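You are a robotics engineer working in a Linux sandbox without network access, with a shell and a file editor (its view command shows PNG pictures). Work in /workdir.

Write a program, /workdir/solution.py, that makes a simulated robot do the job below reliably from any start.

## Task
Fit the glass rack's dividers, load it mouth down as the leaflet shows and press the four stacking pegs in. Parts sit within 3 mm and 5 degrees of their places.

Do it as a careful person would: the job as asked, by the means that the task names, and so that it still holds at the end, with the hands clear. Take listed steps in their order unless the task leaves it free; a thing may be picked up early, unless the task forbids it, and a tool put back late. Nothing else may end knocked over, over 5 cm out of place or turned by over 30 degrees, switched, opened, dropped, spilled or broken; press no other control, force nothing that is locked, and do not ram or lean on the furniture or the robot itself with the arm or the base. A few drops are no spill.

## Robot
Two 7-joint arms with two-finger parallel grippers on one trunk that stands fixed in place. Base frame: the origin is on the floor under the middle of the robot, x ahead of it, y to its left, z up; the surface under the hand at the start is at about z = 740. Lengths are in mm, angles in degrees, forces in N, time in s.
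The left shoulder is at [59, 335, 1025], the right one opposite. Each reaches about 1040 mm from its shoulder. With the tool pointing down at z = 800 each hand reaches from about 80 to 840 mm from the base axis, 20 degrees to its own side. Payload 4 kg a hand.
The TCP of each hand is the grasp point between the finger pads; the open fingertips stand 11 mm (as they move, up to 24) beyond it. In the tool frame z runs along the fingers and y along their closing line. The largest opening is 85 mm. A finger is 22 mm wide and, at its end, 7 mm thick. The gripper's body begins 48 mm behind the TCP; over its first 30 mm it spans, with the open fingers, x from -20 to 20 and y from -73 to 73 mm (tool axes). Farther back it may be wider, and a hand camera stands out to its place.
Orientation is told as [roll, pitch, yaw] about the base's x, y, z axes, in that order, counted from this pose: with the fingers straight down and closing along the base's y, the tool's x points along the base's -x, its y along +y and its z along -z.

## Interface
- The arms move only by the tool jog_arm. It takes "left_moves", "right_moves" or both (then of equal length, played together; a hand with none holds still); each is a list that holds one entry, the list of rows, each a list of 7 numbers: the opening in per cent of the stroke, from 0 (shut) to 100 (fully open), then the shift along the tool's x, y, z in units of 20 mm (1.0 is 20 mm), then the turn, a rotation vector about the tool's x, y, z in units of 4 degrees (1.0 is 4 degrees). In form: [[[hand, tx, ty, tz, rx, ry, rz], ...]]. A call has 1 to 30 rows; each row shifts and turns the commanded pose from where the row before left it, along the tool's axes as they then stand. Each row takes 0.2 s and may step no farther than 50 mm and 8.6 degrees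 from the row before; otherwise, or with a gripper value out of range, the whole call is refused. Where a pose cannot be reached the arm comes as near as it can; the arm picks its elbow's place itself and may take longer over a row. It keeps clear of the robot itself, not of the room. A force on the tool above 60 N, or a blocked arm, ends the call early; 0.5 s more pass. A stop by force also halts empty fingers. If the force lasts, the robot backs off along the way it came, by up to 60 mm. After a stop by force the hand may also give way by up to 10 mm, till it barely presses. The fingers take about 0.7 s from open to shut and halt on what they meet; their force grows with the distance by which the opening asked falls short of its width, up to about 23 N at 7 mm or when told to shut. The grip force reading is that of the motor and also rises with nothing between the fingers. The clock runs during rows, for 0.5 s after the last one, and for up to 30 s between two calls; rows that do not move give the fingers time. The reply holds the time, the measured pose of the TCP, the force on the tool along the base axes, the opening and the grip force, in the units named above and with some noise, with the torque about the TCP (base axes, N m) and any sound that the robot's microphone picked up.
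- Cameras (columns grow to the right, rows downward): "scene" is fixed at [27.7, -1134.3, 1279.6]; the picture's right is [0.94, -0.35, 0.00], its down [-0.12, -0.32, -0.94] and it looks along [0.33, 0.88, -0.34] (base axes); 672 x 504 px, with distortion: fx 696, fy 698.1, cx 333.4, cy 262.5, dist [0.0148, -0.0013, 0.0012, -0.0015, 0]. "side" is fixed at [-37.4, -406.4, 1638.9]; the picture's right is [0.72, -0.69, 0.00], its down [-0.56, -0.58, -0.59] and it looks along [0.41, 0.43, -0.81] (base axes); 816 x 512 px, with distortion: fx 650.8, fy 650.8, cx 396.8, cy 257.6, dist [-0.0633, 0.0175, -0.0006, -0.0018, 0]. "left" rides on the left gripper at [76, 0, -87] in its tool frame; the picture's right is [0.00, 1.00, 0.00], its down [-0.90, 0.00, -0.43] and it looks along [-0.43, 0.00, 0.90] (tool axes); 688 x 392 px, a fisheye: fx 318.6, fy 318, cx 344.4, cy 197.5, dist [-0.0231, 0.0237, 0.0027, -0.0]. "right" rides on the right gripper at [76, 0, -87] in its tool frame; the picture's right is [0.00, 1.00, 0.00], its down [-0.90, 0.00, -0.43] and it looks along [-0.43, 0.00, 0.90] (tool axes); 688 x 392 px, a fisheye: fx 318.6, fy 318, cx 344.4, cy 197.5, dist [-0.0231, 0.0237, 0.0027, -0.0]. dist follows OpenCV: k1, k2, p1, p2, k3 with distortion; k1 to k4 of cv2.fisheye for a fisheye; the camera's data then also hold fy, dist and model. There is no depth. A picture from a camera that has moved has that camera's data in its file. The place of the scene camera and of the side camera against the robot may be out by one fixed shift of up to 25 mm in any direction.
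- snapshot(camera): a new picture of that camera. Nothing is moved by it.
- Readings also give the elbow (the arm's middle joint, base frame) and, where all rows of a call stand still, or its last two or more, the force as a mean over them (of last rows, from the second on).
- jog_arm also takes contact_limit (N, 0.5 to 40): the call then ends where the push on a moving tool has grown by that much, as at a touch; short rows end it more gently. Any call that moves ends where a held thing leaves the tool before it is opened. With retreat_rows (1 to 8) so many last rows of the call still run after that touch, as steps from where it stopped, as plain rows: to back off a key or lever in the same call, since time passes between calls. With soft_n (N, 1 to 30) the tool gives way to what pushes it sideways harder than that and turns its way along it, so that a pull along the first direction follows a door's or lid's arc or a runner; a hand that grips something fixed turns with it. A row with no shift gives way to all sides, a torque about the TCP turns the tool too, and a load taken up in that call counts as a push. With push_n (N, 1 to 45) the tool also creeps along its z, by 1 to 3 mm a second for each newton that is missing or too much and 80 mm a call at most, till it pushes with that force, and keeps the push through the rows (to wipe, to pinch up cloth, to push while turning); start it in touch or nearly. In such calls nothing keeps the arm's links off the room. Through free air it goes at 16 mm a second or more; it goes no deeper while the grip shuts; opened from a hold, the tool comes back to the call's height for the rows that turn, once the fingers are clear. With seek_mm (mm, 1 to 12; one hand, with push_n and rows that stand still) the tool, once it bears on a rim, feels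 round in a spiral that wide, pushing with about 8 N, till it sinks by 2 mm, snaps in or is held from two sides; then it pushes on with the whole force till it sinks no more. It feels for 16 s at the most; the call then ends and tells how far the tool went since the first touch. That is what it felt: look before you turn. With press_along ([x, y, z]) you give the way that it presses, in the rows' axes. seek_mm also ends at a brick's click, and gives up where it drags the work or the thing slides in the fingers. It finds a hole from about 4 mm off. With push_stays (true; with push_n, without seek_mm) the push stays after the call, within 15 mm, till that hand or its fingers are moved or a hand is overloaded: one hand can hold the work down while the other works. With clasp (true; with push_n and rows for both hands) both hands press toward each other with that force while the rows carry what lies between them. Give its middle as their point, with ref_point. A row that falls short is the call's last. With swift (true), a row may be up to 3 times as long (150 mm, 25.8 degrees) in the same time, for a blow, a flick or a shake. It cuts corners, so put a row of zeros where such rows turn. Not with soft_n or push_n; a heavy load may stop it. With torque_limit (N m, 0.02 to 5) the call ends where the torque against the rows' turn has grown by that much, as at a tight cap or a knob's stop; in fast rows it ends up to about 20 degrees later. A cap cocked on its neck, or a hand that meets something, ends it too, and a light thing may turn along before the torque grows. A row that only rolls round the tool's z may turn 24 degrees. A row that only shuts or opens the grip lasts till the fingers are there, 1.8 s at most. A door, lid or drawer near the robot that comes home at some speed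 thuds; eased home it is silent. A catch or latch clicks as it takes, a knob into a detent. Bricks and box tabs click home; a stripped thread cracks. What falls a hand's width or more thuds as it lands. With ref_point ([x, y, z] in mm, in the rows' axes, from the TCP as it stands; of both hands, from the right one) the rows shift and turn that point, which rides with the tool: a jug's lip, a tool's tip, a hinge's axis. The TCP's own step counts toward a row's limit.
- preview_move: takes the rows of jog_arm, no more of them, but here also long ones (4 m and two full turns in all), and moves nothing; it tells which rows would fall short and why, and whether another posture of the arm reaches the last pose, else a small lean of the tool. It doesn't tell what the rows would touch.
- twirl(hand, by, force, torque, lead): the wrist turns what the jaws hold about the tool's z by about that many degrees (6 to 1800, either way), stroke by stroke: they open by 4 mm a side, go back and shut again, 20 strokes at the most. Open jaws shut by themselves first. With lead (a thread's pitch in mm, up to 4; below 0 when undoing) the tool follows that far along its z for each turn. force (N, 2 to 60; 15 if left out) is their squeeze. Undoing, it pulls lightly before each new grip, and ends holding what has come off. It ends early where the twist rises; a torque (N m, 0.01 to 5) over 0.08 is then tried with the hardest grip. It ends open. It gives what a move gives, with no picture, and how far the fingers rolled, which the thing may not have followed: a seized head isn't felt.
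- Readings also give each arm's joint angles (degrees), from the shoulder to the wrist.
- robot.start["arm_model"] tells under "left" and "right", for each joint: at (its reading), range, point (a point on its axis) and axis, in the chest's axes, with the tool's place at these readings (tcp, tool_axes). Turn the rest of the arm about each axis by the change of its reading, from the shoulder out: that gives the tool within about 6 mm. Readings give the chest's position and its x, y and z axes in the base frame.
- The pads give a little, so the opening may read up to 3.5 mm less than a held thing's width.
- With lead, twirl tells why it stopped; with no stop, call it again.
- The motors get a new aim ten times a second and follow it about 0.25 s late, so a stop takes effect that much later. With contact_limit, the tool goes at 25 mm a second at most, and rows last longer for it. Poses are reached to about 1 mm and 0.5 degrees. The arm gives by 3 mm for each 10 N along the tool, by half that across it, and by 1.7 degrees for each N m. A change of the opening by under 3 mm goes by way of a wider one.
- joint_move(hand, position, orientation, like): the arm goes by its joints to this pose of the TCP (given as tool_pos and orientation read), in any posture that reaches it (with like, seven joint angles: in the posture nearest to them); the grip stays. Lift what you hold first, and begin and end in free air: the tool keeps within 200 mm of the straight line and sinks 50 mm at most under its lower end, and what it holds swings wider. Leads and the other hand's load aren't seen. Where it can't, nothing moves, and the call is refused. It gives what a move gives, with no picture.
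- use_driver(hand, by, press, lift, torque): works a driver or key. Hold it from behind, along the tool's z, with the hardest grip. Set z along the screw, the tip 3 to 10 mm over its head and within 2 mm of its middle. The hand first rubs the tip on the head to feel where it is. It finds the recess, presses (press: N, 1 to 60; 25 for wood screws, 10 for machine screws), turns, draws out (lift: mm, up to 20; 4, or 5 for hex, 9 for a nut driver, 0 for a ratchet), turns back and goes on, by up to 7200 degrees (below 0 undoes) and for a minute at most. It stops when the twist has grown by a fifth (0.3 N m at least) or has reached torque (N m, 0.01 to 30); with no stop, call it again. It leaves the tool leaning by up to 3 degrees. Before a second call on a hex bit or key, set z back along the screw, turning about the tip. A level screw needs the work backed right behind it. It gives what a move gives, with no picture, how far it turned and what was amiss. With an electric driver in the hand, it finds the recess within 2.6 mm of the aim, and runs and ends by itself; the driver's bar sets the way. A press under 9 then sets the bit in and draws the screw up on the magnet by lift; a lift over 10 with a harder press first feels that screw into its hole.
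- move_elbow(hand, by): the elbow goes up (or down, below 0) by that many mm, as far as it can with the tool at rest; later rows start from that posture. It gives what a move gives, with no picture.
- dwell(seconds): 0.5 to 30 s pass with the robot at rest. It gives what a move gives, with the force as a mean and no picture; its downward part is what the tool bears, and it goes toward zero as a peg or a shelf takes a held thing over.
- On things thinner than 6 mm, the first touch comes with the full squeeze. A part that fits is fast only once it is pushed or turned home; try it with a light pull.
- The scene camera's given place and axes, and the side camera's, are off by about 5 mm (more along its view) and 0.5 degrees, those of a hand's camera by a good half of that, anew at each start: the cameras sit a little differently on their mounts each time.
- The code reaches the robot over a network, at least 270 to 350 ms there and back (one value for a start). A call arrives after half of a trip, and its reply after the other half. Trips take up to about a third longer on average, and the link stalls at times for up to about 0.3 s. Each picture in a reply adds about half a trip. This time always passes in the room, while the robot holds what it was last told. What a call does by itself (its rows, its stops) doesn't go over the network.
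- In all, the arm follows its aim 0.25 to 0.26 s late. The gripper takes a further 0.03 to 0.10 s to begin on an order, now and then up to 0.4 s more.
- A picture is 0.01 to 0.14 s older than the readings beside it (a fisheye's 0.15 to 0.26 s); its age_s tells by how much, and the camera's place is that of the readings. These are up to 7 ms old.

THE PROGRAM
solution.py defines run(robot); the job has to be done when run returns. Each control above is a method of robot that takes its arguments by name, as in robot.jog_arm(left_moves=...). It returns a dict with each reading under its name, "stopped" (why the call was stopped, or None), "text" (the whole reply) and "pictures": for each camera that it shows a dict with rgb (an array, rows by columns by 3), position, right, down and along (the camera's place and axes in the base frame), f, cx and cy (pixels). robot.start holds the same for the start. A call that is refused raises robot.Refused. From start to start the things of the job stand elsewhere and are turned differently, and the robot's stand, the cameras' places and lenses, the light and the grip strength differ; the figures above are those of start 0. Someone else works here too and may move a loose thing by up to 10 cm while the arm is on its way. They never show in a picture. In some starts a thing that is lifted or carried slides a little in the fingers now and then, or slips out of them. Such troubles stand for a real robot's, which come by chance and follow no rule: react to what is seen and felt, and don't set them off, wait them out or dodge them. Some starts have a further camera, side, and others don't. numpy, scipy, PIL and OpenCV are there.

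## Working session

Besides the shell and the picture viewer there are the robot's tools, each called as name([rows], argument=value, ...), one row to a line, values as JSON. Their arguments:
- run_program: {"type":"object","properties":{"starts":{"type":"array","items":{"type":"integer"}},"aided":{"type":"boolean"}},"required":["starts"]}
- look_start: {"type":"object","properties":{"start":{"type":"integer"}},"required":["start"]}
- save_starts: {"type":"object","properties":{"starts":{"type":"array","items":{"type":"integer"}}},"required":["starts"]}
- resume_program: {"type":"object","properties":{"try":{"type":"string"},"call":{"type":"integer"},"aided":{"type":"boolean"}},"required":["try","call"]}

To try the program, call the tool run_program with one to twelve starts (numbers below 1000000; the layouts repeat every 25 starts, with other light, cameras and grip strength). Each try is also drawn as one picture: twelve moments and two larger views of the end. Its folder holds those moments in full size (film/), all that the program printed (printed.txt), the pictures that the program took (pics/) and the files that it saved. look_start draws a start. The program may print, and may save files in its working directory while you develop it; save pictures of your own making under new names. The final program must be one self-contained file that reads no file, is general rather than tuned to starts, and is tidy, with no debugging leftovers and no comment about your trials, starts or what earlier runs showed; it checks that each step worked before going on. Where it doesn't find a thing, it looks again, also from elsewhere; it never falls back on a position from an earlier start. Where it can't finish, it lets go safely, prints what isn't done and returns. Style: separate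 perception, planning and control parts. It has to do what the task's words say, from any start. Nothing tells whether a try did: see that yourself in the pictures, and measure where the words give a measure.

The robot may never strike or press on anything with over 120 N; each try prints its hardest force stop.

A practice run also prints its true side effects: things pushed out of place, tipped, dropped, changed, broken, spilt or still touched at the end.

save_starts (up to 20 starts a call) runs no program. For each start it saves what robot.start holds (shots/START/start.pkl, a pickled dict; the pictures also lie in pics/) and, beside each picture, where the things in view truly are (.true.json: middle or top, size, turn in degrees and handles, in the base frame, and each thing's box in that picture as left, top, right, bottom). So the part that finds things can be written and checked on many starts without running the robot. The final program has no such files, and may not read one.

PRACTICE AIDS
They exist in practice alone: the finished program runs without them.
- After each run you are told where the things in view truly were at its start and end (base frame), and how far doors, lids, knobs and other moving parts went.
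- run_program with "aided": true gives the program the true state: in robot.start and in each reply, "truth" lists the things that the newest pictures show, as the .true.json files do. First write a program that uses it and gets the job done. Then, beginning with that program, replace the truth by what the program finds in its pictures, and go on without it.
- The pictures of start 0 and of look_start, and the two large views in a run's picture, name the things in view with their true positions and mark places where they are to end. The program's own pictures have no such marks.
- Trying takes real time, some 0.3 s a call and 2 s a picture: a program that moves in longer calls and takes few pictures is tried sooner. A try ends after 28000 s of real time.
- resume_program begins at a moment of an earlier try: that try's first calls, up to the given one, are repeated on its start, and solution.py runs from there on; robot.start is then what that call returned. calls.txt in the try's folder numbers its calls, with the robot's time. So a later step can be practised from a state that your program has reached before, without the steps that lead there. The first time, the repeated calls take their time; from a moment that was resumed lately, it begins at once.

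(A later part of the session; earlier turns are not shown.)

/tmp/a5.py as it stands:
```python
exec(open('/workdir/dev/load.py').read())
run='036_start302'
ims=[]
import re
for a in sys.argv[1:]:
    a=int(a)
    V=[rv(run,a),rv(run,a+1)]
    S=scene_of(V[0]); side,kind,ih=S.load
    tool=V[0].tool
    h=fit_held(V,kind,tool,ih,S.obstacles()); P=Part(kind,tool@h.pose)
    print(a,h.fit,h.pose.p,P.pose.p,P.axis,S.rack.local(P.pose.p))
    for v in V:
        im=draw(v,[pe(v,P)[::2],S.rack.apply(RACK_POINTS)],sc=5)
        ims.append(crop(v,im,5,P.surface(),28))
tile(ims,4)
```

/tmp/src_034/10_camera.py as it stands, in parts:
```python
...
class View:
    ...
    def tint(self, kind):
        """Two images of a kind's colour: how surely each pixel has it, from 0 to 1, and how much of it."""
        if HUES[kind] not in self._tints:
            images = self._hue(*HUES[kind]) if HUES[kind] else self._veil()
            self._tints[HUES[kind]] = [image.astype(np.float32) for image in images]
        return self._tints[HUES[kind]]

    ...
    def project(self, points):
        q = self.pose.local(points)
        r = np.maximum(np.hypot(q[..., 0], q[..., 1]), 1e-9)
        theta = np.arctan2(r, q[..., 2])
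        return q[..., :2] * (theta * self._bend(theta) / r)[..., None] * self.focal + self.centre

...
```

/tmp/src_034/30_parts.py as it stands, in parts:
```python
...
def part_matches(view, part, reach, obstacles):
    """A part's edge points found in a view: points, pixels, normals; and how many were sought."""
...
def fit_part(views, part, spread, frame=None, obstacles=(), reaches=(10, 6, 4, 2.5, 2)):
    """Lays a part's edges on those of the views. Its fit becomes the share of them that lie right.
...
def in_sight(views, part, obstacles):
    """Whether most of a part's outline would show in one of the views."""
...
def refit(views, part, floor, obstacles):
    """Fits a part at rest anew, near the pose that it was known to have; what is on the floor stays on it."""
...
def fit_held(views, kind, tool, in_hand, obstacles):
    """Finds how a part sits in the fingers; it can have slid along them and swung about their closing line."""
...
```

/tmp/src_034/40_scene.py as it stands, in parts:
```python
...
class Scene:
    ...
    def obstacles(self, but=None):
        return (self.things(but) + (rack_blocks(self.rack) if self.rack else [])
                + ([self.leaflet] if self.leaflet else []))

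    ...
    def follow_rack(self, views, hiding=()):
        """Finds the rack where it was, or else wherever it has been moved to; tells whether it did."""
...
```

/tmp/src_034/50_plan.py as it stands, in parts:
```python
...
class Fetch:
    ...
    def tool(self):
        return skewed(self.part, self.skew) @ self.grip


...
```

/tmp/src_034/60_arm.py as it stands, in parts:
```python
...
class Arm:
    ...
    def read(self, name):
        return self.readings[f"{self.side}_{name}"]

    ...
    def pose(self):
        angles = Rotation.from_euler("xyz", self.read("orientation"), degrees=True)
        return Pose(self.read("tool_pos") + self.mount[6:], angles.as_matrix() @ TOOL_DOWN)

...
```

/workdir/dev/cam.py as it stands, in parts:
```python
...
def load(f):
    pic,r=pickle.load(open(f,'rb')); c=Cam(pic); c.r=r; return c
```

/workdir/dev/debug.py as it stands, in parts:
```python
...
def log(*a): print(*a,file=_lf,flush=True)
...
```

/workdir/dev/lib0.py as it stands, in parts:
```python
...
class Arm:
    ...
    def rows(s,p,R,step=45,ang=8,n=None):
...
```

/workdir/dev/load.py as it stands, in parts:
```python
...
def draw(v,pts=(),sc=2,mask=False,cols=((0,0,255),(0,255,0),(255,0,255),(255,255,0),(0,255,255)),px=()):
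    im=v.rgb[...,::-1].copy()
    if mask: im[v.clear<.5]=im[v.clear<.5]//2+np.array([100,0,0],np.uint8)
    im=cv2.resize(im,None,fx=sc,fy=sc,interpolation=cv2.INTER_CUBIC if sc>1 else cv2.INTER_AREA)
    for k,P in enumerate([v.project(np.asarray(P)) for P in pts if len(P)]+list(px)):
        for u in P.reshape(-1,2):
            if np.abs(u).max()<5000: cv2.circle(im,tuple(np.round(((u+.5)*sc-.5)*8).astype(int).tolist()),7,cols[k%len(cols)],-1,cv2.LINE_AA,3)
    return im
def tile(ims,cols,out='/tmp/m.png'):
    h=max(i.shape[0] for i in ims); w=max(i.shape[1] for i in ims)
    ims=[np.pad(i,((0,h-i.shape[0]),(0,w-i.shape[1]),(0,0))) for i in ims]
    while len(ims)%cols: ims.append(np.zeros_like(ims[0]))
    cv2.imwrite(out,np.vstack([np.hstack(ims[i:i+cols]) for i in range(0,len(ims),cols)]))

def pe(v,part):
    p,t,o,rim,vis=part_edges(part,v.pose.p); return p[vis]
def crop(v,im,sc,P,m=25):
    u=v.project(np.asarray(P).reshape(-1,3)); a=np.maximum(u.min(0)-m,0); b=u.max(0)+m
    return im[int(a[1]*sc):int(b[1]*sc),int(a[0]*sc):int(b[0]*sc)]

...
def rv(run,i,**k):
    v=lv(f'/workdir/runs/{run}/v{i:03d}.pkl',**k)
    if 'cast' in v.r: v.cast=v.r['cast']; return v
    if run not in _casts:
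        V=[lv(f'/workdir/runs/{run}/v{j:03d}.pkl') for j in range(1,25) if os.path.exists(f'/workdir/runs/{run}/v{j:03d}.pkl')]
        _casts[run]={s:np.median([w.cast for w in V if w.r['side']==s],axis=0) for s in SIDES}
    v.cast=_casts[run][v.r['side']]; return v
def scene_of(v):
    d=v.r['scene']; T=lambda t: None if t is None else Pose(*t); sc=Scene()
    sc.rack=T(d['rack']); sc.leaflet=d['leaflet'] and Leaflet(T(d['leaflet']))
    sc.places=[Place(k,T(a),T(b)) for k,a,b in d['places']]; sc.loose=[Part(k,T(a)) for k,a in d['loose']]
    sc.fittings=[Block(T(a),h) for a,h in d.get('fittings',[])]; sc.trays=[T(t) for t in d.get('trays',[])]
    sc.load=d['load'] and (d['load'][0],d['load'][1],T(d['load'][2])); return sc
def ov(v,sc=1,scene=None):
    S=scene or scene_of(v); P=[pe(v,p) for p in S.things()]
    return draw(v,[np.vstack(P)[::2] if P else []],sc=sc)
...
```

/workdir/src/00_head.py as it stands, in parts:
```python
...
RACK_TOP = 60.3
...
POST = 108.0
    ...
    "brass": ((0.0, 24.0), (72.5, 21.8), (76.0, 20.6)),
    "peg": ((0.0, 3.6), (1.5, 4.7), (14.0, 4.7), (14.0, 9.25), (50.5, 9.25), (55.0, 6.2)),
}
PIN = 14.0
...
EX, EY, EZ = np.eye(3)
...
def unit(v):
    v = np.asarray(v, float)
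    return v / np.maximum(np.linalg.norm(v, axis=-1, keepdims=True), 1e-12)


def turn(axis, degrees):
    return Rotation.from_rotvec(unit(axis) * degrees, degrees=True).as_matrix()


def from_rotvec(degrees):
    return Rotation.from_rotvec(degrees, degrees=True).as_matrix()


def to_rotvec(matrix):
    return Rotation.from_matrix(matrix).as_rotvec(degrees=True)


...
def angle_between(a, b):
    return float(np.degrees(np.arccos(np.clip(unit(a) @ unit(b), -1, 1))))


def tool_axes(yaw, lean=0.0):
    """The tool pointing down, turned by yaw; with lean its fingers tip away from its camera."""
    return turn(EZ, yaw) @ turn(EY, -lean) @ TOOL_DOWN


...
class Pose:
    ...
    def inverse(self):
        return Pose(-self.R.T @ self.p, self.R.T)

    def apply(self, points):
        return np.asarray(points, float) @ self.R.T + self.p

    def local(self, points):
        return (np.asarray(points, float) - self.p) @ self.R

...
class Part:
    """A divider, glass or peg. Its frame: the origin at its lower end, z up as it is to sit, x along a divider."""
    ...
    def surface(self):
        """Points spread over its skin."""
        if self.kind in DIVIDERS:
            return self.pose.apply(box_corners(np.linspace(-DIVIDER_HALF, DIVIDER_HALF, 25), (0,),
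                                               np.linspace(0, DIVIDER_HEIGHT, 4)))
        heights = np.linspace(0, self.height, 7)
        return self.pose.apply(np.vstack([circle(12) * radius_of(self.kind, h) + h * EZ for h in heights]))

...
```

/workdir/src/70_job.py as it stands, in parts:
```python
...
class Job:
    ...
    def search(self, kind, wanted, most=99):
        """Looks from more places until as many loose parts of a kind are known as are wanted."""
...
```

View /tmp/m.png

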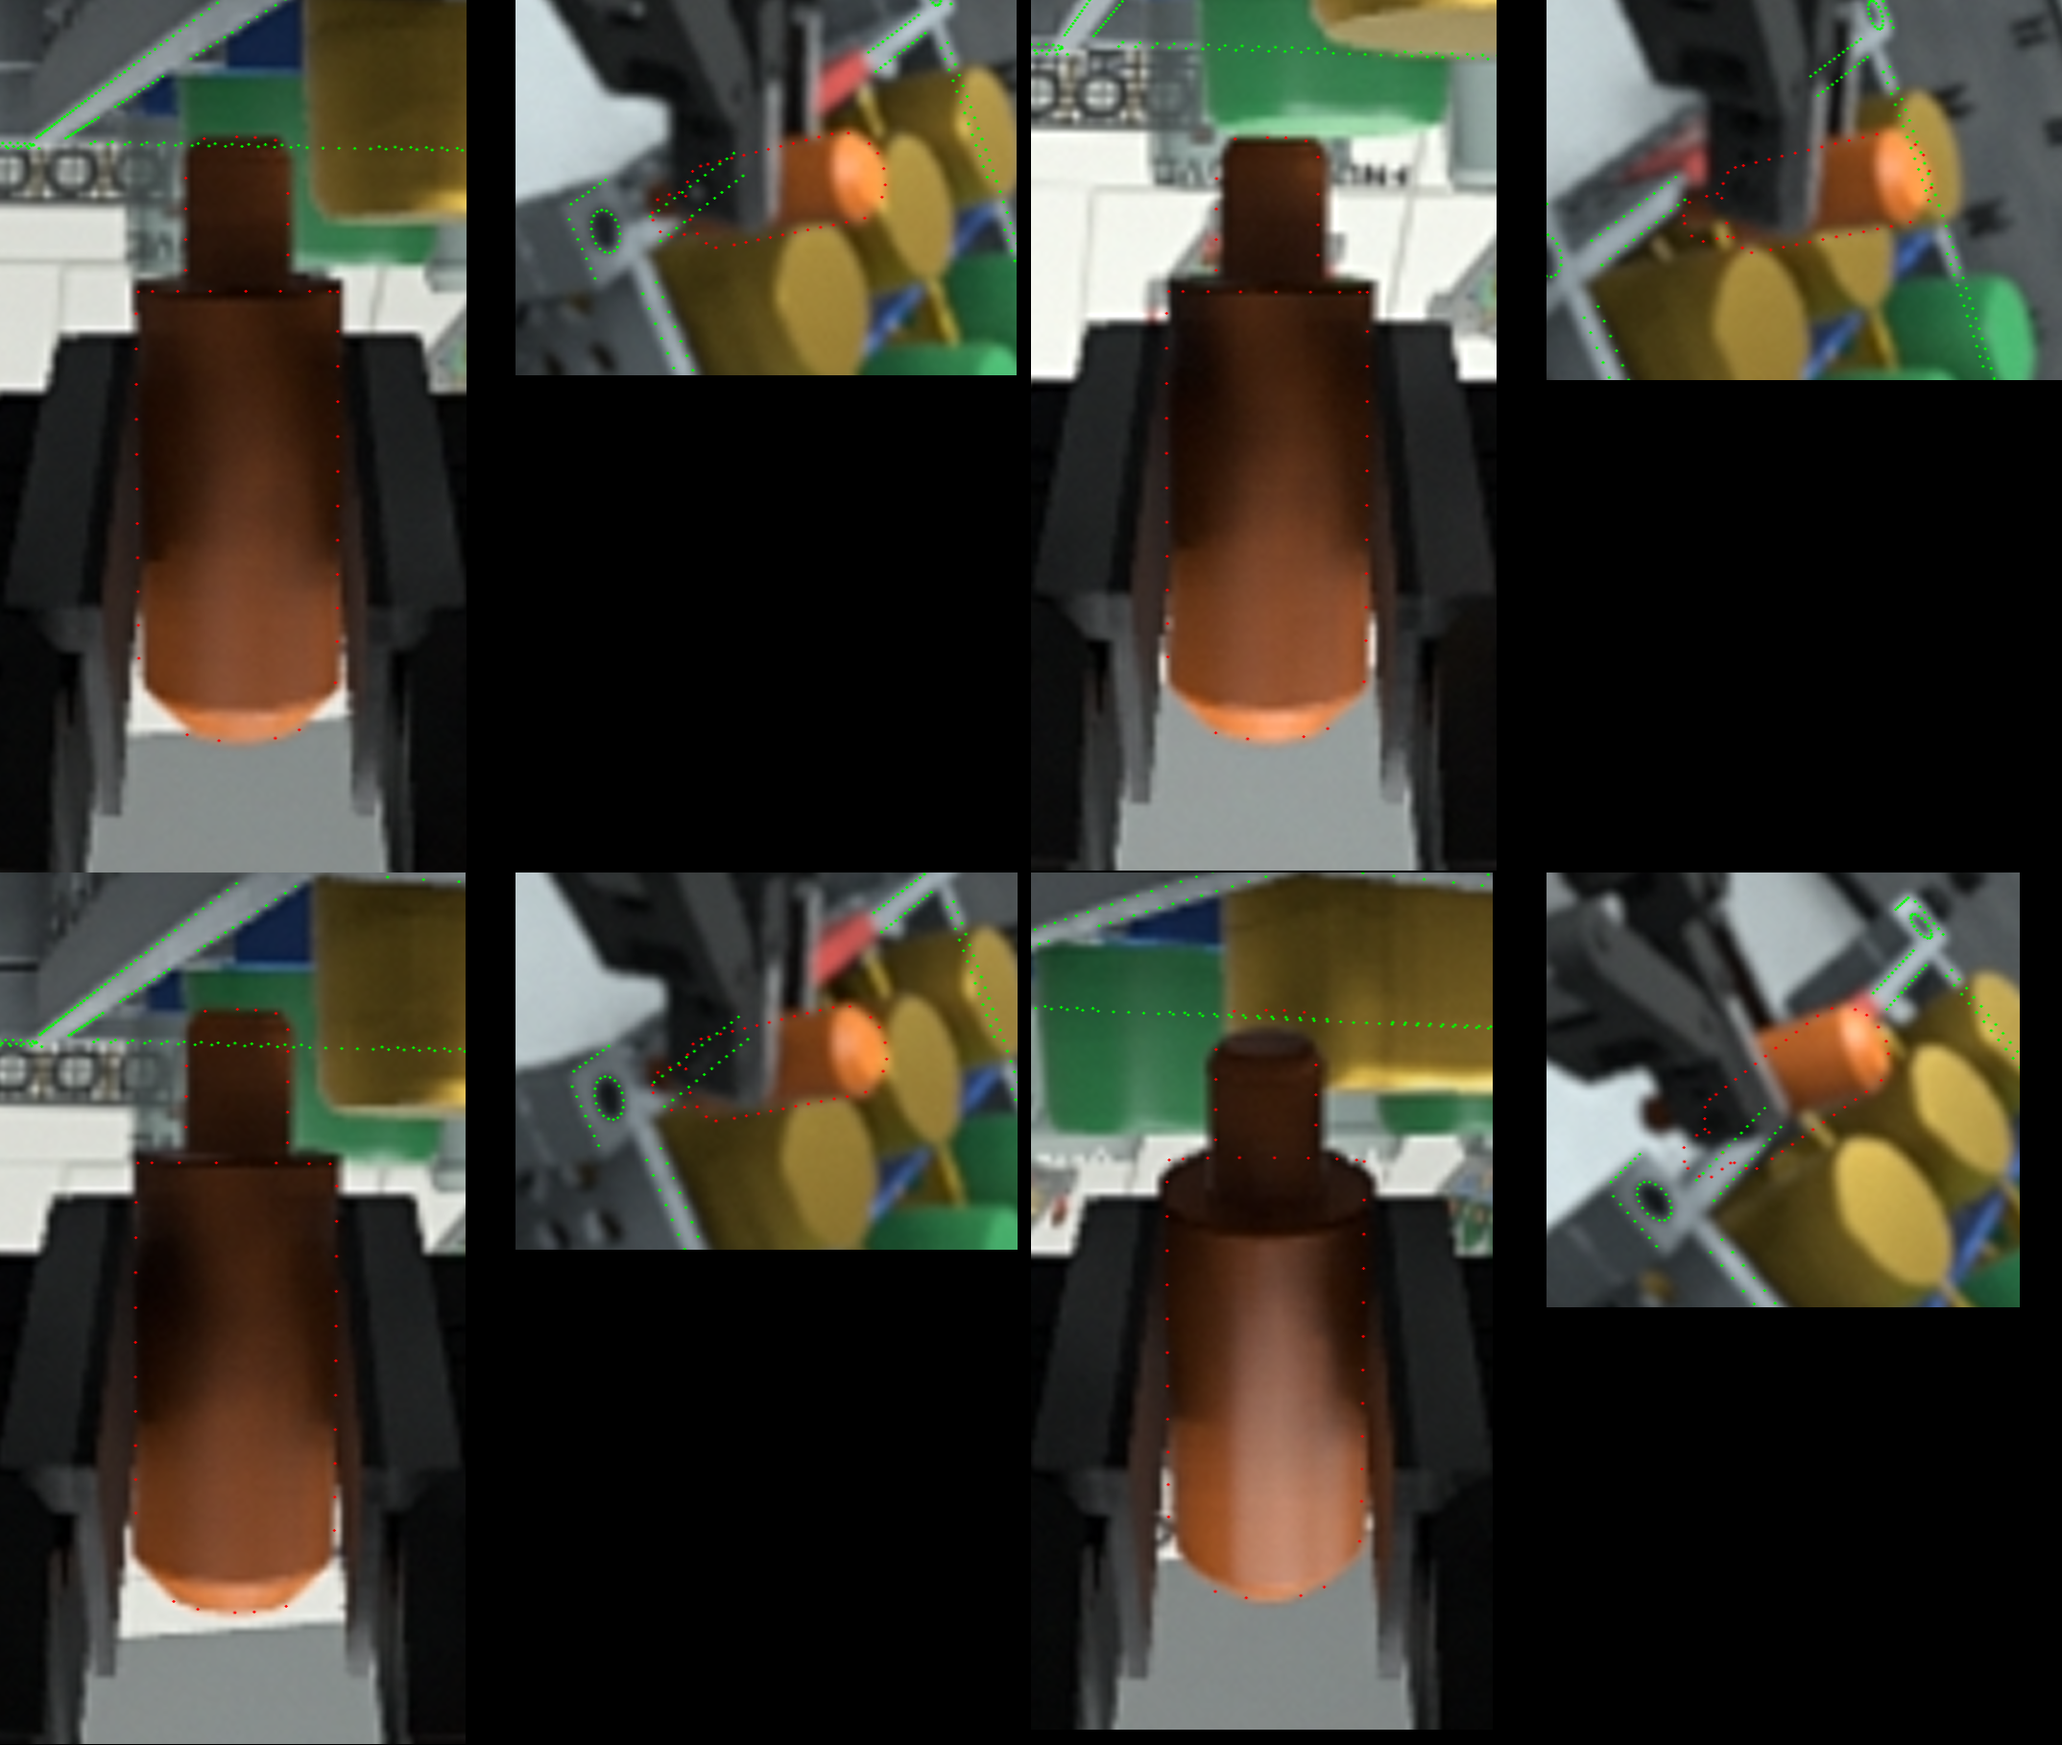

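```bash
cd /workdir && cp /tmp/src_034/00_head.py /tmp/h.py && sed -i 's/"peg": ((0.0, 3.6), (1.5, 4.7), (14.0, 4.7), (14.0, 9.25), (50.5, 9.25), (55.0, 6.2)),/"peg": ((0.0, 3.6), (1.5, 4.8), (14.0, 4.8), (14.0, 9.5), (50.5, 9.5), (55.0, 6.3)),/' src/00_head.py && diff src/00_head.py /tmp/h.py; python3 /tmp/a5.py 114 116 118 122 105; cat > /tmp/a6.py <<'E'
exec(open('/workdir/dev/load.py').read())
run='036_start302'
V=[rv(run,i) for i in (104,105,106,107)]
S=scene_of(V[1]); side,kind,ih=S.load; P=Part(kind,V[1].tool@ih)
tile([ov(V[0]),draw(V[1],[pe(V[1],P)[::2]],sc=1),crop(V[2],draw(V[2],[pe(V[2],P)[::2]],sc=3),3,P.surface(),50)[:392,:688],ov(V[3])],2)
E
python3 /tmp/a6.py
```

```text
275,277c275
<     if kind in GLASSES:
<         return max(45.0, 2 * radius_of(kind, in_hand.local(8 * EZ)[2] - 11))
<     return DIVIDER_THICK if kind in DIVIDERS else 19.0
---
>     return DIVIDER_THICK if kind in DIVIDERS else 19.0 if kind == "peg" else 45.0
114 0.6774193548387096 [18.98  0.36 40.46] [408.93 -84.93 816.87] [-0.01 -0.01  1.  ] [-107.83 -107.4    76.87]
116 0.5857142857142857 [17.76  0.78 40.18] [408.31 -84.22 841.01] [-0.01 -0.01  1.  ] [-107.73 -106.18  101.01]
118 0.703125 [17.58  1.07 40.67] [409.61 -89.07 815.87] [-0.01 -0.    1.  ] [-106.97 -108.13   75.87]
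122 0.34782608695652173 [17.08  0.8  42.52] [401.26 -91.89 816.59] [0.01 0.01 1.  ] [-109.27 -108.01   76.59]
105 0.125 [-38.37  -0.01  19.3 ] [394.5  130.48 815.66] [0.32 0.   0.95] [-118.06  108.27   75.66]
```

View /tmp/m.png

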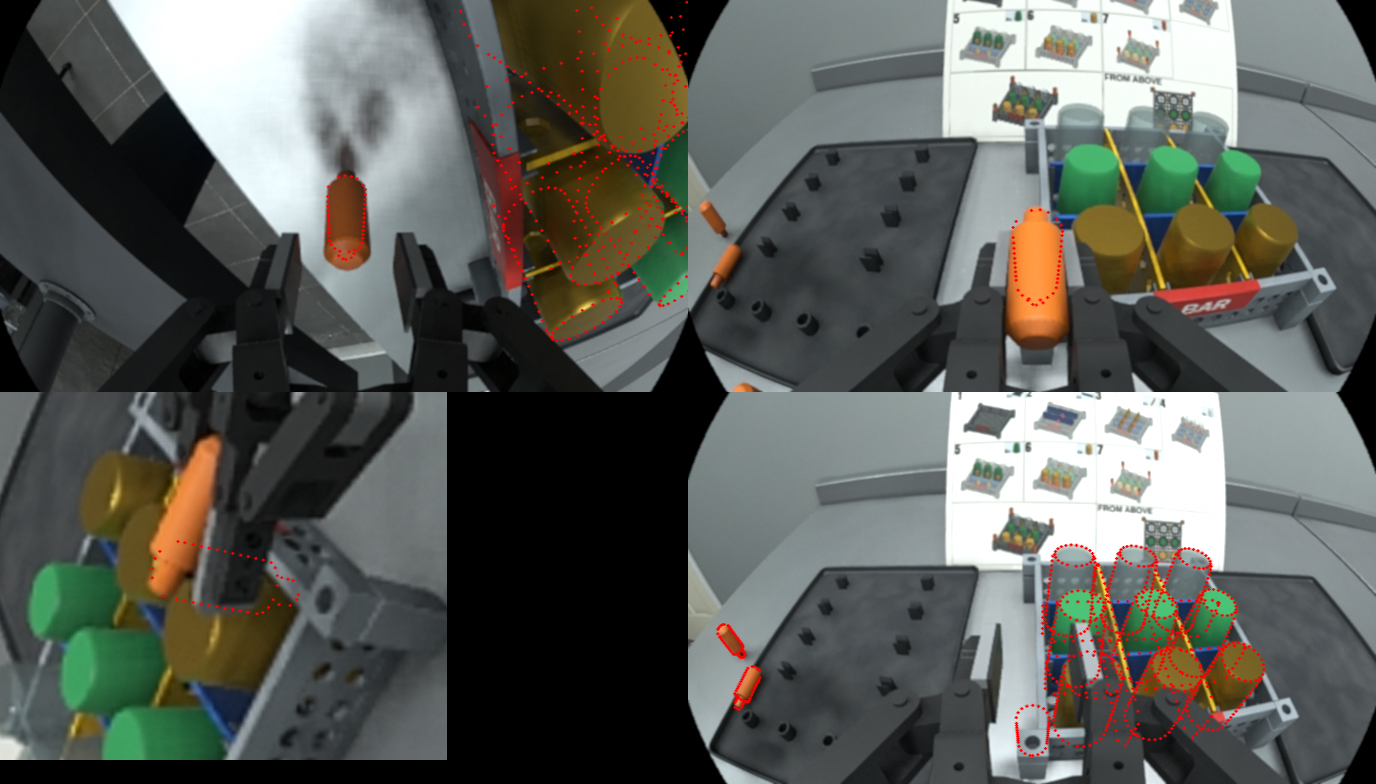

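```bash
cd /workdir && cat > /tmp/a7.py <<'E'
import glob,re,collections
import numpy as np
fits=collections.defaultdict(list); rows=[]
for f in sorted(glob.glob('/workdir/runs/0[23]*_start*/log.txt')):
    run=f.split('/')[-2]
    if run[:3] in('028','029','030','031','032','034'): continue
    cur=None
    for n,l in enumerate(open(f)):
        m=re.match(r'\s+INHAND (\w+) .* fit ([\d.]+)',l)
        if m:
            fits[m[1]].append((float(m[2]),run,n+1))
            if cur: cur['fit'].append(float(m[2]))
        m=re.match(r'HELD (\w+) w ([\d.]+).*ax\[\s*(-?\d+)\s+(-?\d+)\s+(-?\d+)\]',l)
        if m:
            cur=dict(run=run,line=n+1,w=float(m[2]),ax=(int(m[3]),int(m[4]),int(m[5])),fit=[],seek=0,snap=0,set=0,meas=[]) if m[1]=='peg' else None
            if cur: rows.append(cur)
        if cur:
            cur['seek']+='seek_mm' in l; cur['snap']+='snap' in l; cur['set']+='SETBACK in put_in' in l
            m=re.match(r'MEASURE peg .* fit ([\d.]+)',l)
            if m: cur['meas'].append(float(m[1]))
            if l.startswith(('PLAN','RELAY')): cur=None
for k,v in fits.items():
    a=np.array([x[0] for x in v]); print(k,len(a),np.percentile(a,[0,1,5,50]).round(2),[x for x in sorted(v)[:7] if x[0]<0.42])
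G=collections.defaultdict(list)
for r in rows: G[int(round(np.degrees(np.arctan2(r['ax'][0],-r['ax'][2]))/15)*15)].append(r)
for k in sorted(G):
    v=G[k]; print(k,len(v),'seek',sum(r['seek']>0 for r in v),'setback',sum(r['set']>0 for r in v),'nosnap',sum(r['snap']==0 and bool(r['meas']) for r in v))
for r in rows:
    if r['set'] or (r['snap']==0 and r['meas']) or r['seek']: print(r['run'],r['line'],r['w'],r['ax'],r['fit'],'seek',r['seek'],'snap',r['snap'],'set',r['set'],r['meas'][:2])
E
python3 /tmp/a7.py
```

```text
blue 207 [0.33 0.47 0.7  0.85] [(0.33, '021_start14', 206), (0.4, '021_start14', 194)]
yellow 165 [0.66 0.7  0.74 0.87] []
clear 200 [0.48 0.53 0.57 0.68] []
green 209 [0.54 0.6  0.68 0.82] []
brass 203 [0.39 0.44 0.49 0.65] [(0.39, '025_start204', 407), (0.41, '026_start241', 411)]
peg 272 [0.12 0.34 0.42 0.62] [(0.12, '036_start302', 468), (0.3, '020_start65', 506), (0.33, '035_start96', 536), (0.35, '033_start18', 543), (0.38, '026_start217', 487), (0.38, '035_start95', 842), (0.38, '036_start302', 553)]
-120 1 seek 0 setback 0 nosnap 0
-60 18 seek 10 setback 2 nosnap 1
-45 3 seek 0 setback 0 nosnap 0
-30 6 seek 1 setback 0 nosnap 0
-15 2 seek 0 setback 0 nosnap 0
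0 196 seek 3 setback 0 nosnap 0
15 16 seek 0 setback 0 nosnap 0
30 15 seek 5 setback 0 nosnap 0
45 2 seek 0 setback 0 nosnap 0
60 1 seek 0 setback 0 nosnap 0
75 2 seek 1 setback 0 nosnap 1
90 7 seek 1 setback 0 nosnap 0
020_start65 499 18.8 (0, 0, -100) [0.3] seek 1 snap 1 set 0 [0.97]
020_start65 529 18.8 (1, 0, -100) [0.79] seek 1 snap 1 set 0 [1.0]
025_start200 441 19.2 (-87, 0, -50) [0.46] seek 1 snap 1 set 0 [0.74, 0.94]
025_start202 433 18.2 (-87, 0, -50) [] seek 0 snap 0 set 1 []
025_start210 499 18.7 (97, -1, -26) [0.72] seek 1 snap 1 set 0 [0.94]
033_start118 537 18.3 (50, 0, -87) [0.7] seek 1 snap 1 set 0 [0.97, 1.0]
033_start143 478 19.1 (-87, -1, -50) [0.69] seek 1 snap 1 set 0 [0.95]
033_start143 578 19.1 (50, 0, -87) [0.81] seek 1 snap 1 set 0 [1.0, 1.0]
033_start68 465 19.0 (-87, -1, -50) [0.58] seek 1 snap 1 set 0 [0.94]
033_start68 562 18.9 (50, 0, -87) [0.57] seek 1 snap 1 set 0 [1.0, 0.84]
033_start72 456 18.7 (100, 0, 1) [0.75] seek 1 snap 1 set 0 [0.98]
033_start73 521 18.9 (50, 0, -87) [0.83] seek 1 snap 1 set 0 [0.98, 0.88]
033_start93 455 19.3 (-87, 0, -50) [0.68] seek 1 snap 1 set 0 [0.86, 0.94]
035_start193 449 19.1 (-87, 0, -50) [0.68] seek 1 snap 1 set 0 [0.94]
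035_start193 483 18.6 (0, -1, -100) [0.47] seek 1 snap 1 set 0 [0.99]
035_start218 451 18.7 (-87, -1, -50) [0.63] seek 1 snap 1 set 0 [0.96, 1.0]
035_start43 507 18.8 (-87, -1, -50) [0.73] seek 1 snap 1 set 0 [0.94]
035_start94 472 18.4 (-86, 0, -51) [0.77] seek 1 snap 1 set 0 [0.91]
036_start168 458 18.7 (-86, 1, -50) [0.73] seek 1 snap 1 set 0 [0.96]
036_start168 552 18.9 (50, 0, -87) [0.64] seek 1 snap 1 set 0 [1.0, 1.0]
036_start300 525 19.0 (-50, 0, -87) [0.66] seek 1 snap 1 set 0 [0.85]
036_start302 463 18.0 (97, 0, -26) [0.12] seek 0 snap 0 set 0 [0.0, 0.0]
036_start302 502 18.8 (-87, 0, -50) [0.68, 0.56, 0.71, 0.46, 0.38] seek 3 snap 0 set 2 [0.0, 0.0]
```

```bash
cd /workdir && cat > /tmp/a8.py <<'E'
exec(open('/workdir/dev/load.py').read())
import re
out=[]
for f in sorted(glob.glob('/workdir/runs/0[23]*_start*/log.txt')):
    run=f.split('/')[-2]
    if run[:3] in('028','029','030','031','032','034'): continue
    L=open(f).read().split('\n')
    for n,l in enumerate(L):
        m=re.match(r'HELD peg w ([\d.]+).*ax\[\s*(-?\d+)\s+(-?\d+)\s+(-?\d+)\]',l)
        if not m: continue
        ang=round(np.degrees(np.arctan2(int(m[2]),-int(m[4]))))
        if abs(ang)<20: continue
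        looks=[];last=None;snap=None;first=None
        for k in range(n+1,min(n+60,len(L))):
            x=L[k]
            if x.startswith(('PLAN','RELAY','MEASURE','!! SETBACK')): break
            mm=re.match(r'\s+look v(\d+)',x)
            if mm and not first: looks.append(int(mm[1]))
            mm=re.match(r'\s+#\d+ ([lr]) t[\d.]+ n\d+ \[(.*?)\] e \[(.*?)\] \[(.*?)\]',x)
            if mm:
                P=np.array(mm[2].split(),float); A=np.array(mm[4].split(),float)
                if 'contact_limit' in x and first is None: first=(P,A)
                if snap is not None and last is None and re.search(r' w (2[5-9]|3\d)\.',x): last=prev
                if 'snap' in x: snap=1
                prev=(P,A)
        if last is None or len(looks)<2: continue
        out.append((run,ang,looks[-2],first,last,any('seek_mm' in x for x in L[n:k])))
pickle.dump(out,open('/tmp/pegs.pkl','wb'))
for run,ang,v,first,last,seek in sorted(out,key=lambda r:r[1]):
    V=[rv(run,v),rv(run,v+1)]; S=scene_of(V[0])
    if not S.load: continue
    side,kind,ih=S.load; S.follow_rack(V,[Part(kind,V[0].tool@ih)])
    h=fit_held(V,kind,V[0].tool,ih,S.obstacles())
    T=Pose(last[0],from_rotvec([*last[1][:2],0])@tool_axes(last[1][2]))
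    tip=S.rack.local((T@h.pose).apply(7*EZ)); err=tip-np.array([*np.sign(tip[:2])*POST,RACK_TOP-7])
    e=S.rack.R@err; fwd=unit(T.R[:,2]*[1,1,0])
    print(run,ang,'seek',int(seek),'fit %.2f'%h.fit,'model pin off hole: fwd %.1f side %.1f up %.1f'%(e@fwd,e@np.cross(EZ,fwd),e[2]),'dIH',(h.pose.p-ih.p).round(1),round(angle_between(h.pose.R[:,2],ih.R[:,2]),1))
E
python3 /tmp/a8.py
```

```text
035_start268 -61 seek 0 fit 0.77 model pin off hole: fwd 0.5 side -0.8 up 0.7 dIH [-0.3  0.1  0.7] 2.9
036_start302 -61 seek 0 fit 0.71 model pin off hole: fwd 1.5 side -0.3 up 2.1 dIH [-2.9  0.5  1.1] 1.8
025_start202 -60 seek 0 fit 0.71 model pin off hole: fwd 0.5 side 0.1 up 1.2 dIH [ 0.2  0.1 -1.7] 0.3
033_start118 -60 seek 0 fit 0.81 model pin off hole: fwd -0.2 side -0.7 up 0.9 dIH [-0.3 -0.2 -0.5] 2.2
033_start143 -60 seek 1 fit 0.69 model pin off hole: fwd -3.3 side 0.4 up -1.1 dIH [ 0.6  0.2 -0.5] 1.3
033_start68 -60 seek 1 fit 0.58 model pin off hole: fwd 1.1 side -1.6 up -0.9 dIH [ 0.5 -0.5  0.3] 1.9
033_start69 -60 seek 0 fit 0.64 model pin off hole: fwd 1.6 side 0.1 up 1.2 dIH [-1.3  0.   0.8] 1.5
035_start193 -60 seek 1 fit 0.56 model pin off hole: fwd 1.1 side -0.5 up 1.4 dIH [-0.5 -0.1  1.8] 2.3
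035_start243 -60 seek 0 fit 0.62 model pin off hole: fwd 3.4 side -1.8 up -0.4 dIH [0.4 0.6 3.9] 0.5
035_start43 -60 seek 1 fit 0.65 model pin off hole: fwd -2.6 side 1.0 up 1.6 dIH [-0.4 -0.6  0.8] 2.8
035_start97 -60 seek 0 fit 0.67 model pin off hole: fwd -0.3 side -0.2 up 1.1 dIH [-2.5  0.1  2.6] 3.9
036_start168 -60 seek 1 fit 0.77 model pin off hole: fwd 1.2 side 0.3 up 3.2 dIH [-3.9  0.3  4. ] 9.2
035_start94 -59 seek 1 fit 0.75 model pin off hole: fwd -1.1 side 0.3 up 0.5 dIH [-1.8  0.1  1.2] 3.2
033_start73 -45 seek 0 fit 0.70 model pin off hole: fwd 1.6 side -0.4 up 1.8 dIH [ 4.7 -1.2  1.9] 1.2
035_start98 -45 seek 0 fit 0.88 model pin off hole: fwd 0.2 side -0.0 up 1.9 dIH [-0.5 -0.2 -2.7] 0.2
025_start204 -31 seek 0 fit 0.73 model pin off hole: fwd 1.5 side -0.2 up 0.0 dIH [-0.8  0.2  0.9] 0.9
025_start211 -30 seek 0 fit 0.95 model pin off hole: fwd -0.4 side -0.2 up 1.4 dIH [ 0.8  0.1 -1.7] 0.6
033_start93 -30 seek 0 fit 0.83 model pin off hole: fwd 2.3 side 0.2 up 1.0 dIH [-1.2 -0.1  0.3] 2.1
035_start218 -30 seek 0 fit 0.73 model pin off hole: fwd 1.7 side 0.0 up 0.5 dIH [-1.3 -0.2  0.7] 2.0
036_start300 -30 seek 1 fit 0.77 model pin off hole: fwd 1.7 side -0.3 up 1.3 dIH [-0.8  0.1 -0.1] 2.4
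036_start304 -30 seek 0 fit 0.82 model pin off hole: fwd 1.3 side -0.4 up 1.8 dIH [-0.3  0.2 -0.4] 1.6
020_start65 30 seek 0 fit 0.65 model pin off hole: fwd -0.8 side -0.2 up 0.6 dIH [-0.9  0.1 -1.3] 1.6
025_start200 30 seek 0 fit 0.66 model pin off hole: fwd -1.6 side -0.6 up 2.7 dIH [-1.8  0.1 -0.6] 2.5
026_start215 30 seek 0 fit 0.68 model pin off hole: fwd -1.4 side -1.8 up 0.8 dIH [-1.2 -0.1 -0.5] 1.0
033_start118 30 seek 1 fit 0.70 model pin off hole: fwd 0.3 side 7.8 up 1.9 dIH [-1.3 -0.1 -2.3] 2.5
033_start143 30 seek 1 fit 0.81 model pin off hole: fwd 1.3 side 1.2 up -3.2 dIH [-3.5 -0.1 -0.8] 3.7
033_start68 30 seek 1 fit 0.57 model pin off hole: fwd 0.7 side 5.0 up -2.8 dIH [-0.9 -0.3 -2. ] 2.1
033_start73 30 seek 1 fit 0.83 model pin off hole: fwd 0.7 side 2.8 up -1.0 dIH [-3.7 -0.1  0.2] 3.0
033_start74 30 seek 0 fit 0.49 model pin off hole: fwd 0.3 side 0.3 up 3.3 dIH [ 1.4 -0.1 -0.9] 1.1
035_start193 30 seek 0 fit 0.55 model pin off hole: fwd -0.6 side 0.9 up 2.0 dIH [ 0.1  0.1 -1.6] 0.7
035_start243 30 seek 0 fit 0.67 model pin off hole: fwd -1.3 side 0.3 up -1.7 dIH [-4.1  0.1 -0.1] 3.6
035_start43 30 seek 0 fit 0.27 model pin off hole: fwd 1.3 side 0.8 up 2.2 dIH [ 0.6  0.  -1.8] 0.9
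035_start98 30 seek 0 fit 0.62 model pin off hole: fwd -1.6 side -0.5 up -0.4 dIH [-3.8  0.3 -1.1] 2.9
035_start99 30 seek 0 fit 0.57 model pin off hole: fwd 0.3 side 0.9 up 2.4 dIH [-0.3  0.1 -2. ] 0.6
036_start168 30 seek 1 fit 0.50 model pin off hole: fwd -0.9 side 0.9 up 1.2 dIH [-0.5  0.1 -1.2] 1.0
035_start268 31 seek 0 fit 0.91 model pin off hole: fwd 0.3 side 0.1 up 0.8 dIH [-1.7  0.2 -1.7] 2.0
025_start205 45 seek 0 fit 0.40 model pin off hole: fwd 0.5 side 0.7 up 2.5 dIH [ 1.2 -0.2 -1.4] 0.4
036_start305 45 seek 0 fit 0.42 model pin off hole: fwd 3.2 side 0.1 up -4.0 dIH [ 1.1 -0.2 -0.9] 1.0
036_start300 60 seek 0 fit 0.50 model pin off hole: fwd -0.1 side -0.6 up -0.3 dIH [ 0.   0.1 -0.4] 0.5
025_start210 75 seek 1 fit 0.72 model pin off hole: fwd -0.8 side -0.1 up 1.3 dIH [ 1.1  0.2 -0.1] 0.4
025_start204 90 seek 0 fit 0.81 model pin off hole: fwd 0.9 side -0.1 up 1.3 dIH [0.7 0.1 1.9] 2.3
036_start304 90 seek 0 fit 0.57 model pin off hole: fwd 1.3 side -0.7 up 1.3 dIH [2.5 0.1 1.2] 1.9
033_start72 91 seek 1 fit 0.75 model pin off hole: fwd 0.5 side -0.3 up 1.8 dIH [1.8 0.5 0.1] 0.2
033_start73 91 seek 0 fit 0.85 model pin off hole: fwd 0.7 side 0.2 up 2.8 dIH [ 0.6 -0.3 -2.2] 0.4
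035_start97 91 seek 0 fit 0.81 model pin off hole: fwd 0.9 side 0.0 up 1.6 dIH [ 2.  -0.2 -0.8] 1.4
036_start302 91 seek 0 fit 0.65 model pin off hole: fwd 0.8 side -0.4 up 1.5 dIH [ 0.  -0.3 -1.2] 0.1
```

```bash
cd /workdir && cat > /tmp/a9.py <<'E'
exec(open('/workdir/dev/load.py').read())
run='036_start302'
for a in (114,118,120,122,105):
    V=[rv(run,a),rv(run,a+1)]
    S=scene_of(V[0]); side,kind,ih=S.load; tool=V[0].tool
    pads = Pose(tool.apply([0, 0, 10]), tool.R)
    res=[]
    for swing in (0,9,-9,18,-18,30,-30,45,-45,65,-65,90,-90):
        guess = pads @ Pose(np.array([0, 0, 3]), turn(EY, swing)) @ pads.inverse() @ tool @ ih
        for spread in ((3,.3,3,.4,3,.4),(3,.3,3,.4,8,.4)):
            part = fit_part(V, Part(kind, guess), spread, pads, S.obstacles(), (10, 7, 4, 2.5, 2))
            h=tool.inverse()@part.pose
            res.append('%d:%.2f(%.0f)'%(swing,part.fit,to_rotvec(h.R@ih.R.T)[1]))
    print(a,' '.join(res))
# lying pegs: both ways round
import re
for run,v in (('036_start302',103),('036_start302',104)):
    V=[rv(run,v)]; S=scene_of(V[0])
    for p in S.loose:
        if p.kind=='peg' and p.tilt>60 and in_sight(V,p,S.obstacles(p)):
            q=Part('peg',p.pose@Pose((PIN+55)*EZ,turn(EX,180)))
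            print(run,v,p.middle,S.refit(V,p).fit,refit(V,q,S.floor,S.obstacles(p)).fit)
E
python3 /tmp/a9.py; grep -nE "peg \[ ?33[0-9]|p\[" runs/036_start302/log.txt | cut -c1-400 | head
```

```text
114 0:0.66(-2) 0:0.73(1) 9:0.70(7) 9:0.69(1) -9:0.57(-7) -9:0.69(-3) 18:0.57(14) 18:0.70(5) -18:0.31(-15) -18:0.59(-6) 30:0.08(30) 30:0.09(32) -30:0.24(-28) -30:0.26(-24) 45:0.11(45) 45:0.11(44) -45:0.00(-45) -45:0.00(-45) 65:0.21(65) 65:0.21(67) -65:0.18(-69) -65:0.18(-80) 90:0.00(91) 90:0.00(86) -90:0.10(-91) -90:0.19(-104)
118 0:0.71(-1) 0:0.71(-2) 9:0.69(7) 9:0.73(-1) -9:0.57(-6) -9:0.74(0) 18:0.60(15) 18:0.72(1) -18:0.44(-15) -18:0.63(-3) 30:0.08(31) 30:0.00(21) -30:0.35(-27) -30:0.35(-18) 45:0.13(45) 45:0.13(44) -45:0.00(-45) -45:0.00(-45) 65:0.18(65) 65:0.18(65) -65:0.00(-65) -65:0.00(-65) 90:0.00(90) 90:0.00(89) -90:0.09(-93) -90:0.09(-101)
120 0:0.49(1) 0:0.54(4) 9:0.55(8) 9:0.54(7) -9:0.32(-8) -9:0.47(-1) 18:0.00(18) 18:0.10(24) -18:0.34(-14) -18:0.28(-10) 30:0.10(30) 30:0.11(31) -30:0.25(-25) -30:0.32(-12) 45:0.15(44) 45:0.13(39) -45:0.00(-45) -45:0.00(-45) 65:0.00(65) 65:0.00(65) -65:0.23(-67) -65:0.20(-73) 90:0.00(86) 90:0.12(76) -90:0.17(-89) -90:0.16(-88)
122 0:0.37(0) 0:0.37(-0) 9:0.35(7) 9:0.37(2) -9:0.25(-8) -9:0.32(-5) 18:0.00(19) 18:0.00(19) -18:0.24(-16) -18:0.24(-9) 30:0.00(29) 30:0.00(26) -30:0.27(-25) -30:0.26(-14) 45:0.00(45) 45:0.00(45) -45:0.16(-47) -45:0.17(-63) 65:0.00(65) 65:0.00(65) -65:0.19(-67) -65:0.20(-74) 90:0.00(89) 90:0.00(88) -90:0.18(-88) -90:0.20(-83)
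105 0:0.00(-0) 0:0.00(2) 9:0.00(7) 9:0.00(7) -9:0.00(-9) -9:0.00(-7) 18:0.00(18) 18:0.00(20) -18:0.12(-19) -18:0.11(-13) 30:0.00(30) 30:0.00(30) -30:0.00(-29) -30:0.00(-23) 45:0.00(45) 45:0.00(42) -45:0.23(-47) -45:0.29(-53) 65:0.00(64) 65:0.00(60) -65:0.33(-65) -65:0.36(-57) 90:0.00(90) 90:0.00(90) -90:0.00(-90) -90:0.00(-90)
036_start302 103 [338.67   5.28 749.34] 0.4642857142857143 0.4787234042553192
036_start302 104 [338.78   7.21 749.39] 0.4878048780487805 0.48936170212765956
41:  green [ 606.5 -247.7  785.5] t0 f0.99 | green [ 507.  -164.   785.7] t0 f0.94 | green [ 405.6 -329.4  785.1] t0 f0.85 | brass [ 607.5 -164.7  782.3] t0 f0.82 | brass [ 406.5 -246.3  782.7] t0 f0.75 | brass [ 506.2 -330.1  782. ] t0 f0.68 | blue [636.2 342.2 771.4] t0 f0.80 | blue [525.7 343.  771.4] t0 f0.76 | yellow [581.2 342.6 771.4] t0 f0.93 | yellow [471.2 343.3 771.7] t0 f0.90 | peg [32
454:  recheck p[0.1 1.9 0. ]:0.53 (0.2s)
494:  recheck p[ 0.6 -2.  -0.2]:0.98 (0.2s)
586:  recheck p[ 0.7 -0.3  0. ]:1.00 (0.2s)
615:  recheck p[ 0.6 -1.3  0.1]:1.00 (0.2s)
673:  recheck p[ 0.   0.  -0.1]:0.88 (0.6s)
680:  recheck p[ 0.1 -0.6 -0.3]:0.96 (0.1s)
710:  recheck p[ 0.  -0.2 -1.1]:0.94 (0.0s)
```

```bash
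cd /workdir && cat > /tmp/a10.py <<'E'
exec(open('/workdir/dev/load.py').read())
ims=[]
for run,v in (('036_start302',103),('036_start302',104)):
    V=[rv(run,v)]; S=scene_of(V[0]); w=V[0]
    for p in S.loose:
        if p.kind=='peg' and p.tilt>60 and in_sight(V,p,S.obstacles(p)):
            q=Part('peg',p.pose@Pose((PIN+55)*EZ,turn(EX,180)))
            for f in (S.refit(V,p),refit(V,q,S.floor,S.obstacles(p))):
                pts,pix,nor,n=part_matches(w,f,2,[])
                e=np.sum((w.project(pts)-pix)*nor,axis=1); print(f.fit,len(pts),n,np.percentile(e,[10,50,90]))
                ims.append(crop(w,draw(w,[pe(w,f)],sc=6,px=[pix]),6,f.surface(),22))
            sure=cv2.resize((w.tint('peg')[0]*255).astype(np.uint8),None,fx=6,fy=6); ims.append(crop(w,np.dstack([sure]*3),6,f.surface(),22))
tile(ims,6)
E
python3 /tmp/a10.py
```

```text
0.4642857142857143 57 84 [-1.46 -0.22  0.69]
0.4787234042553192 61 94 [-1.35 -0.02  0.88]
0.4878048780487805 45 82 [-0.9  -0.08  0.23]
0.48936170212765956 55 94 [-1.04 -0.1   0.79]
```

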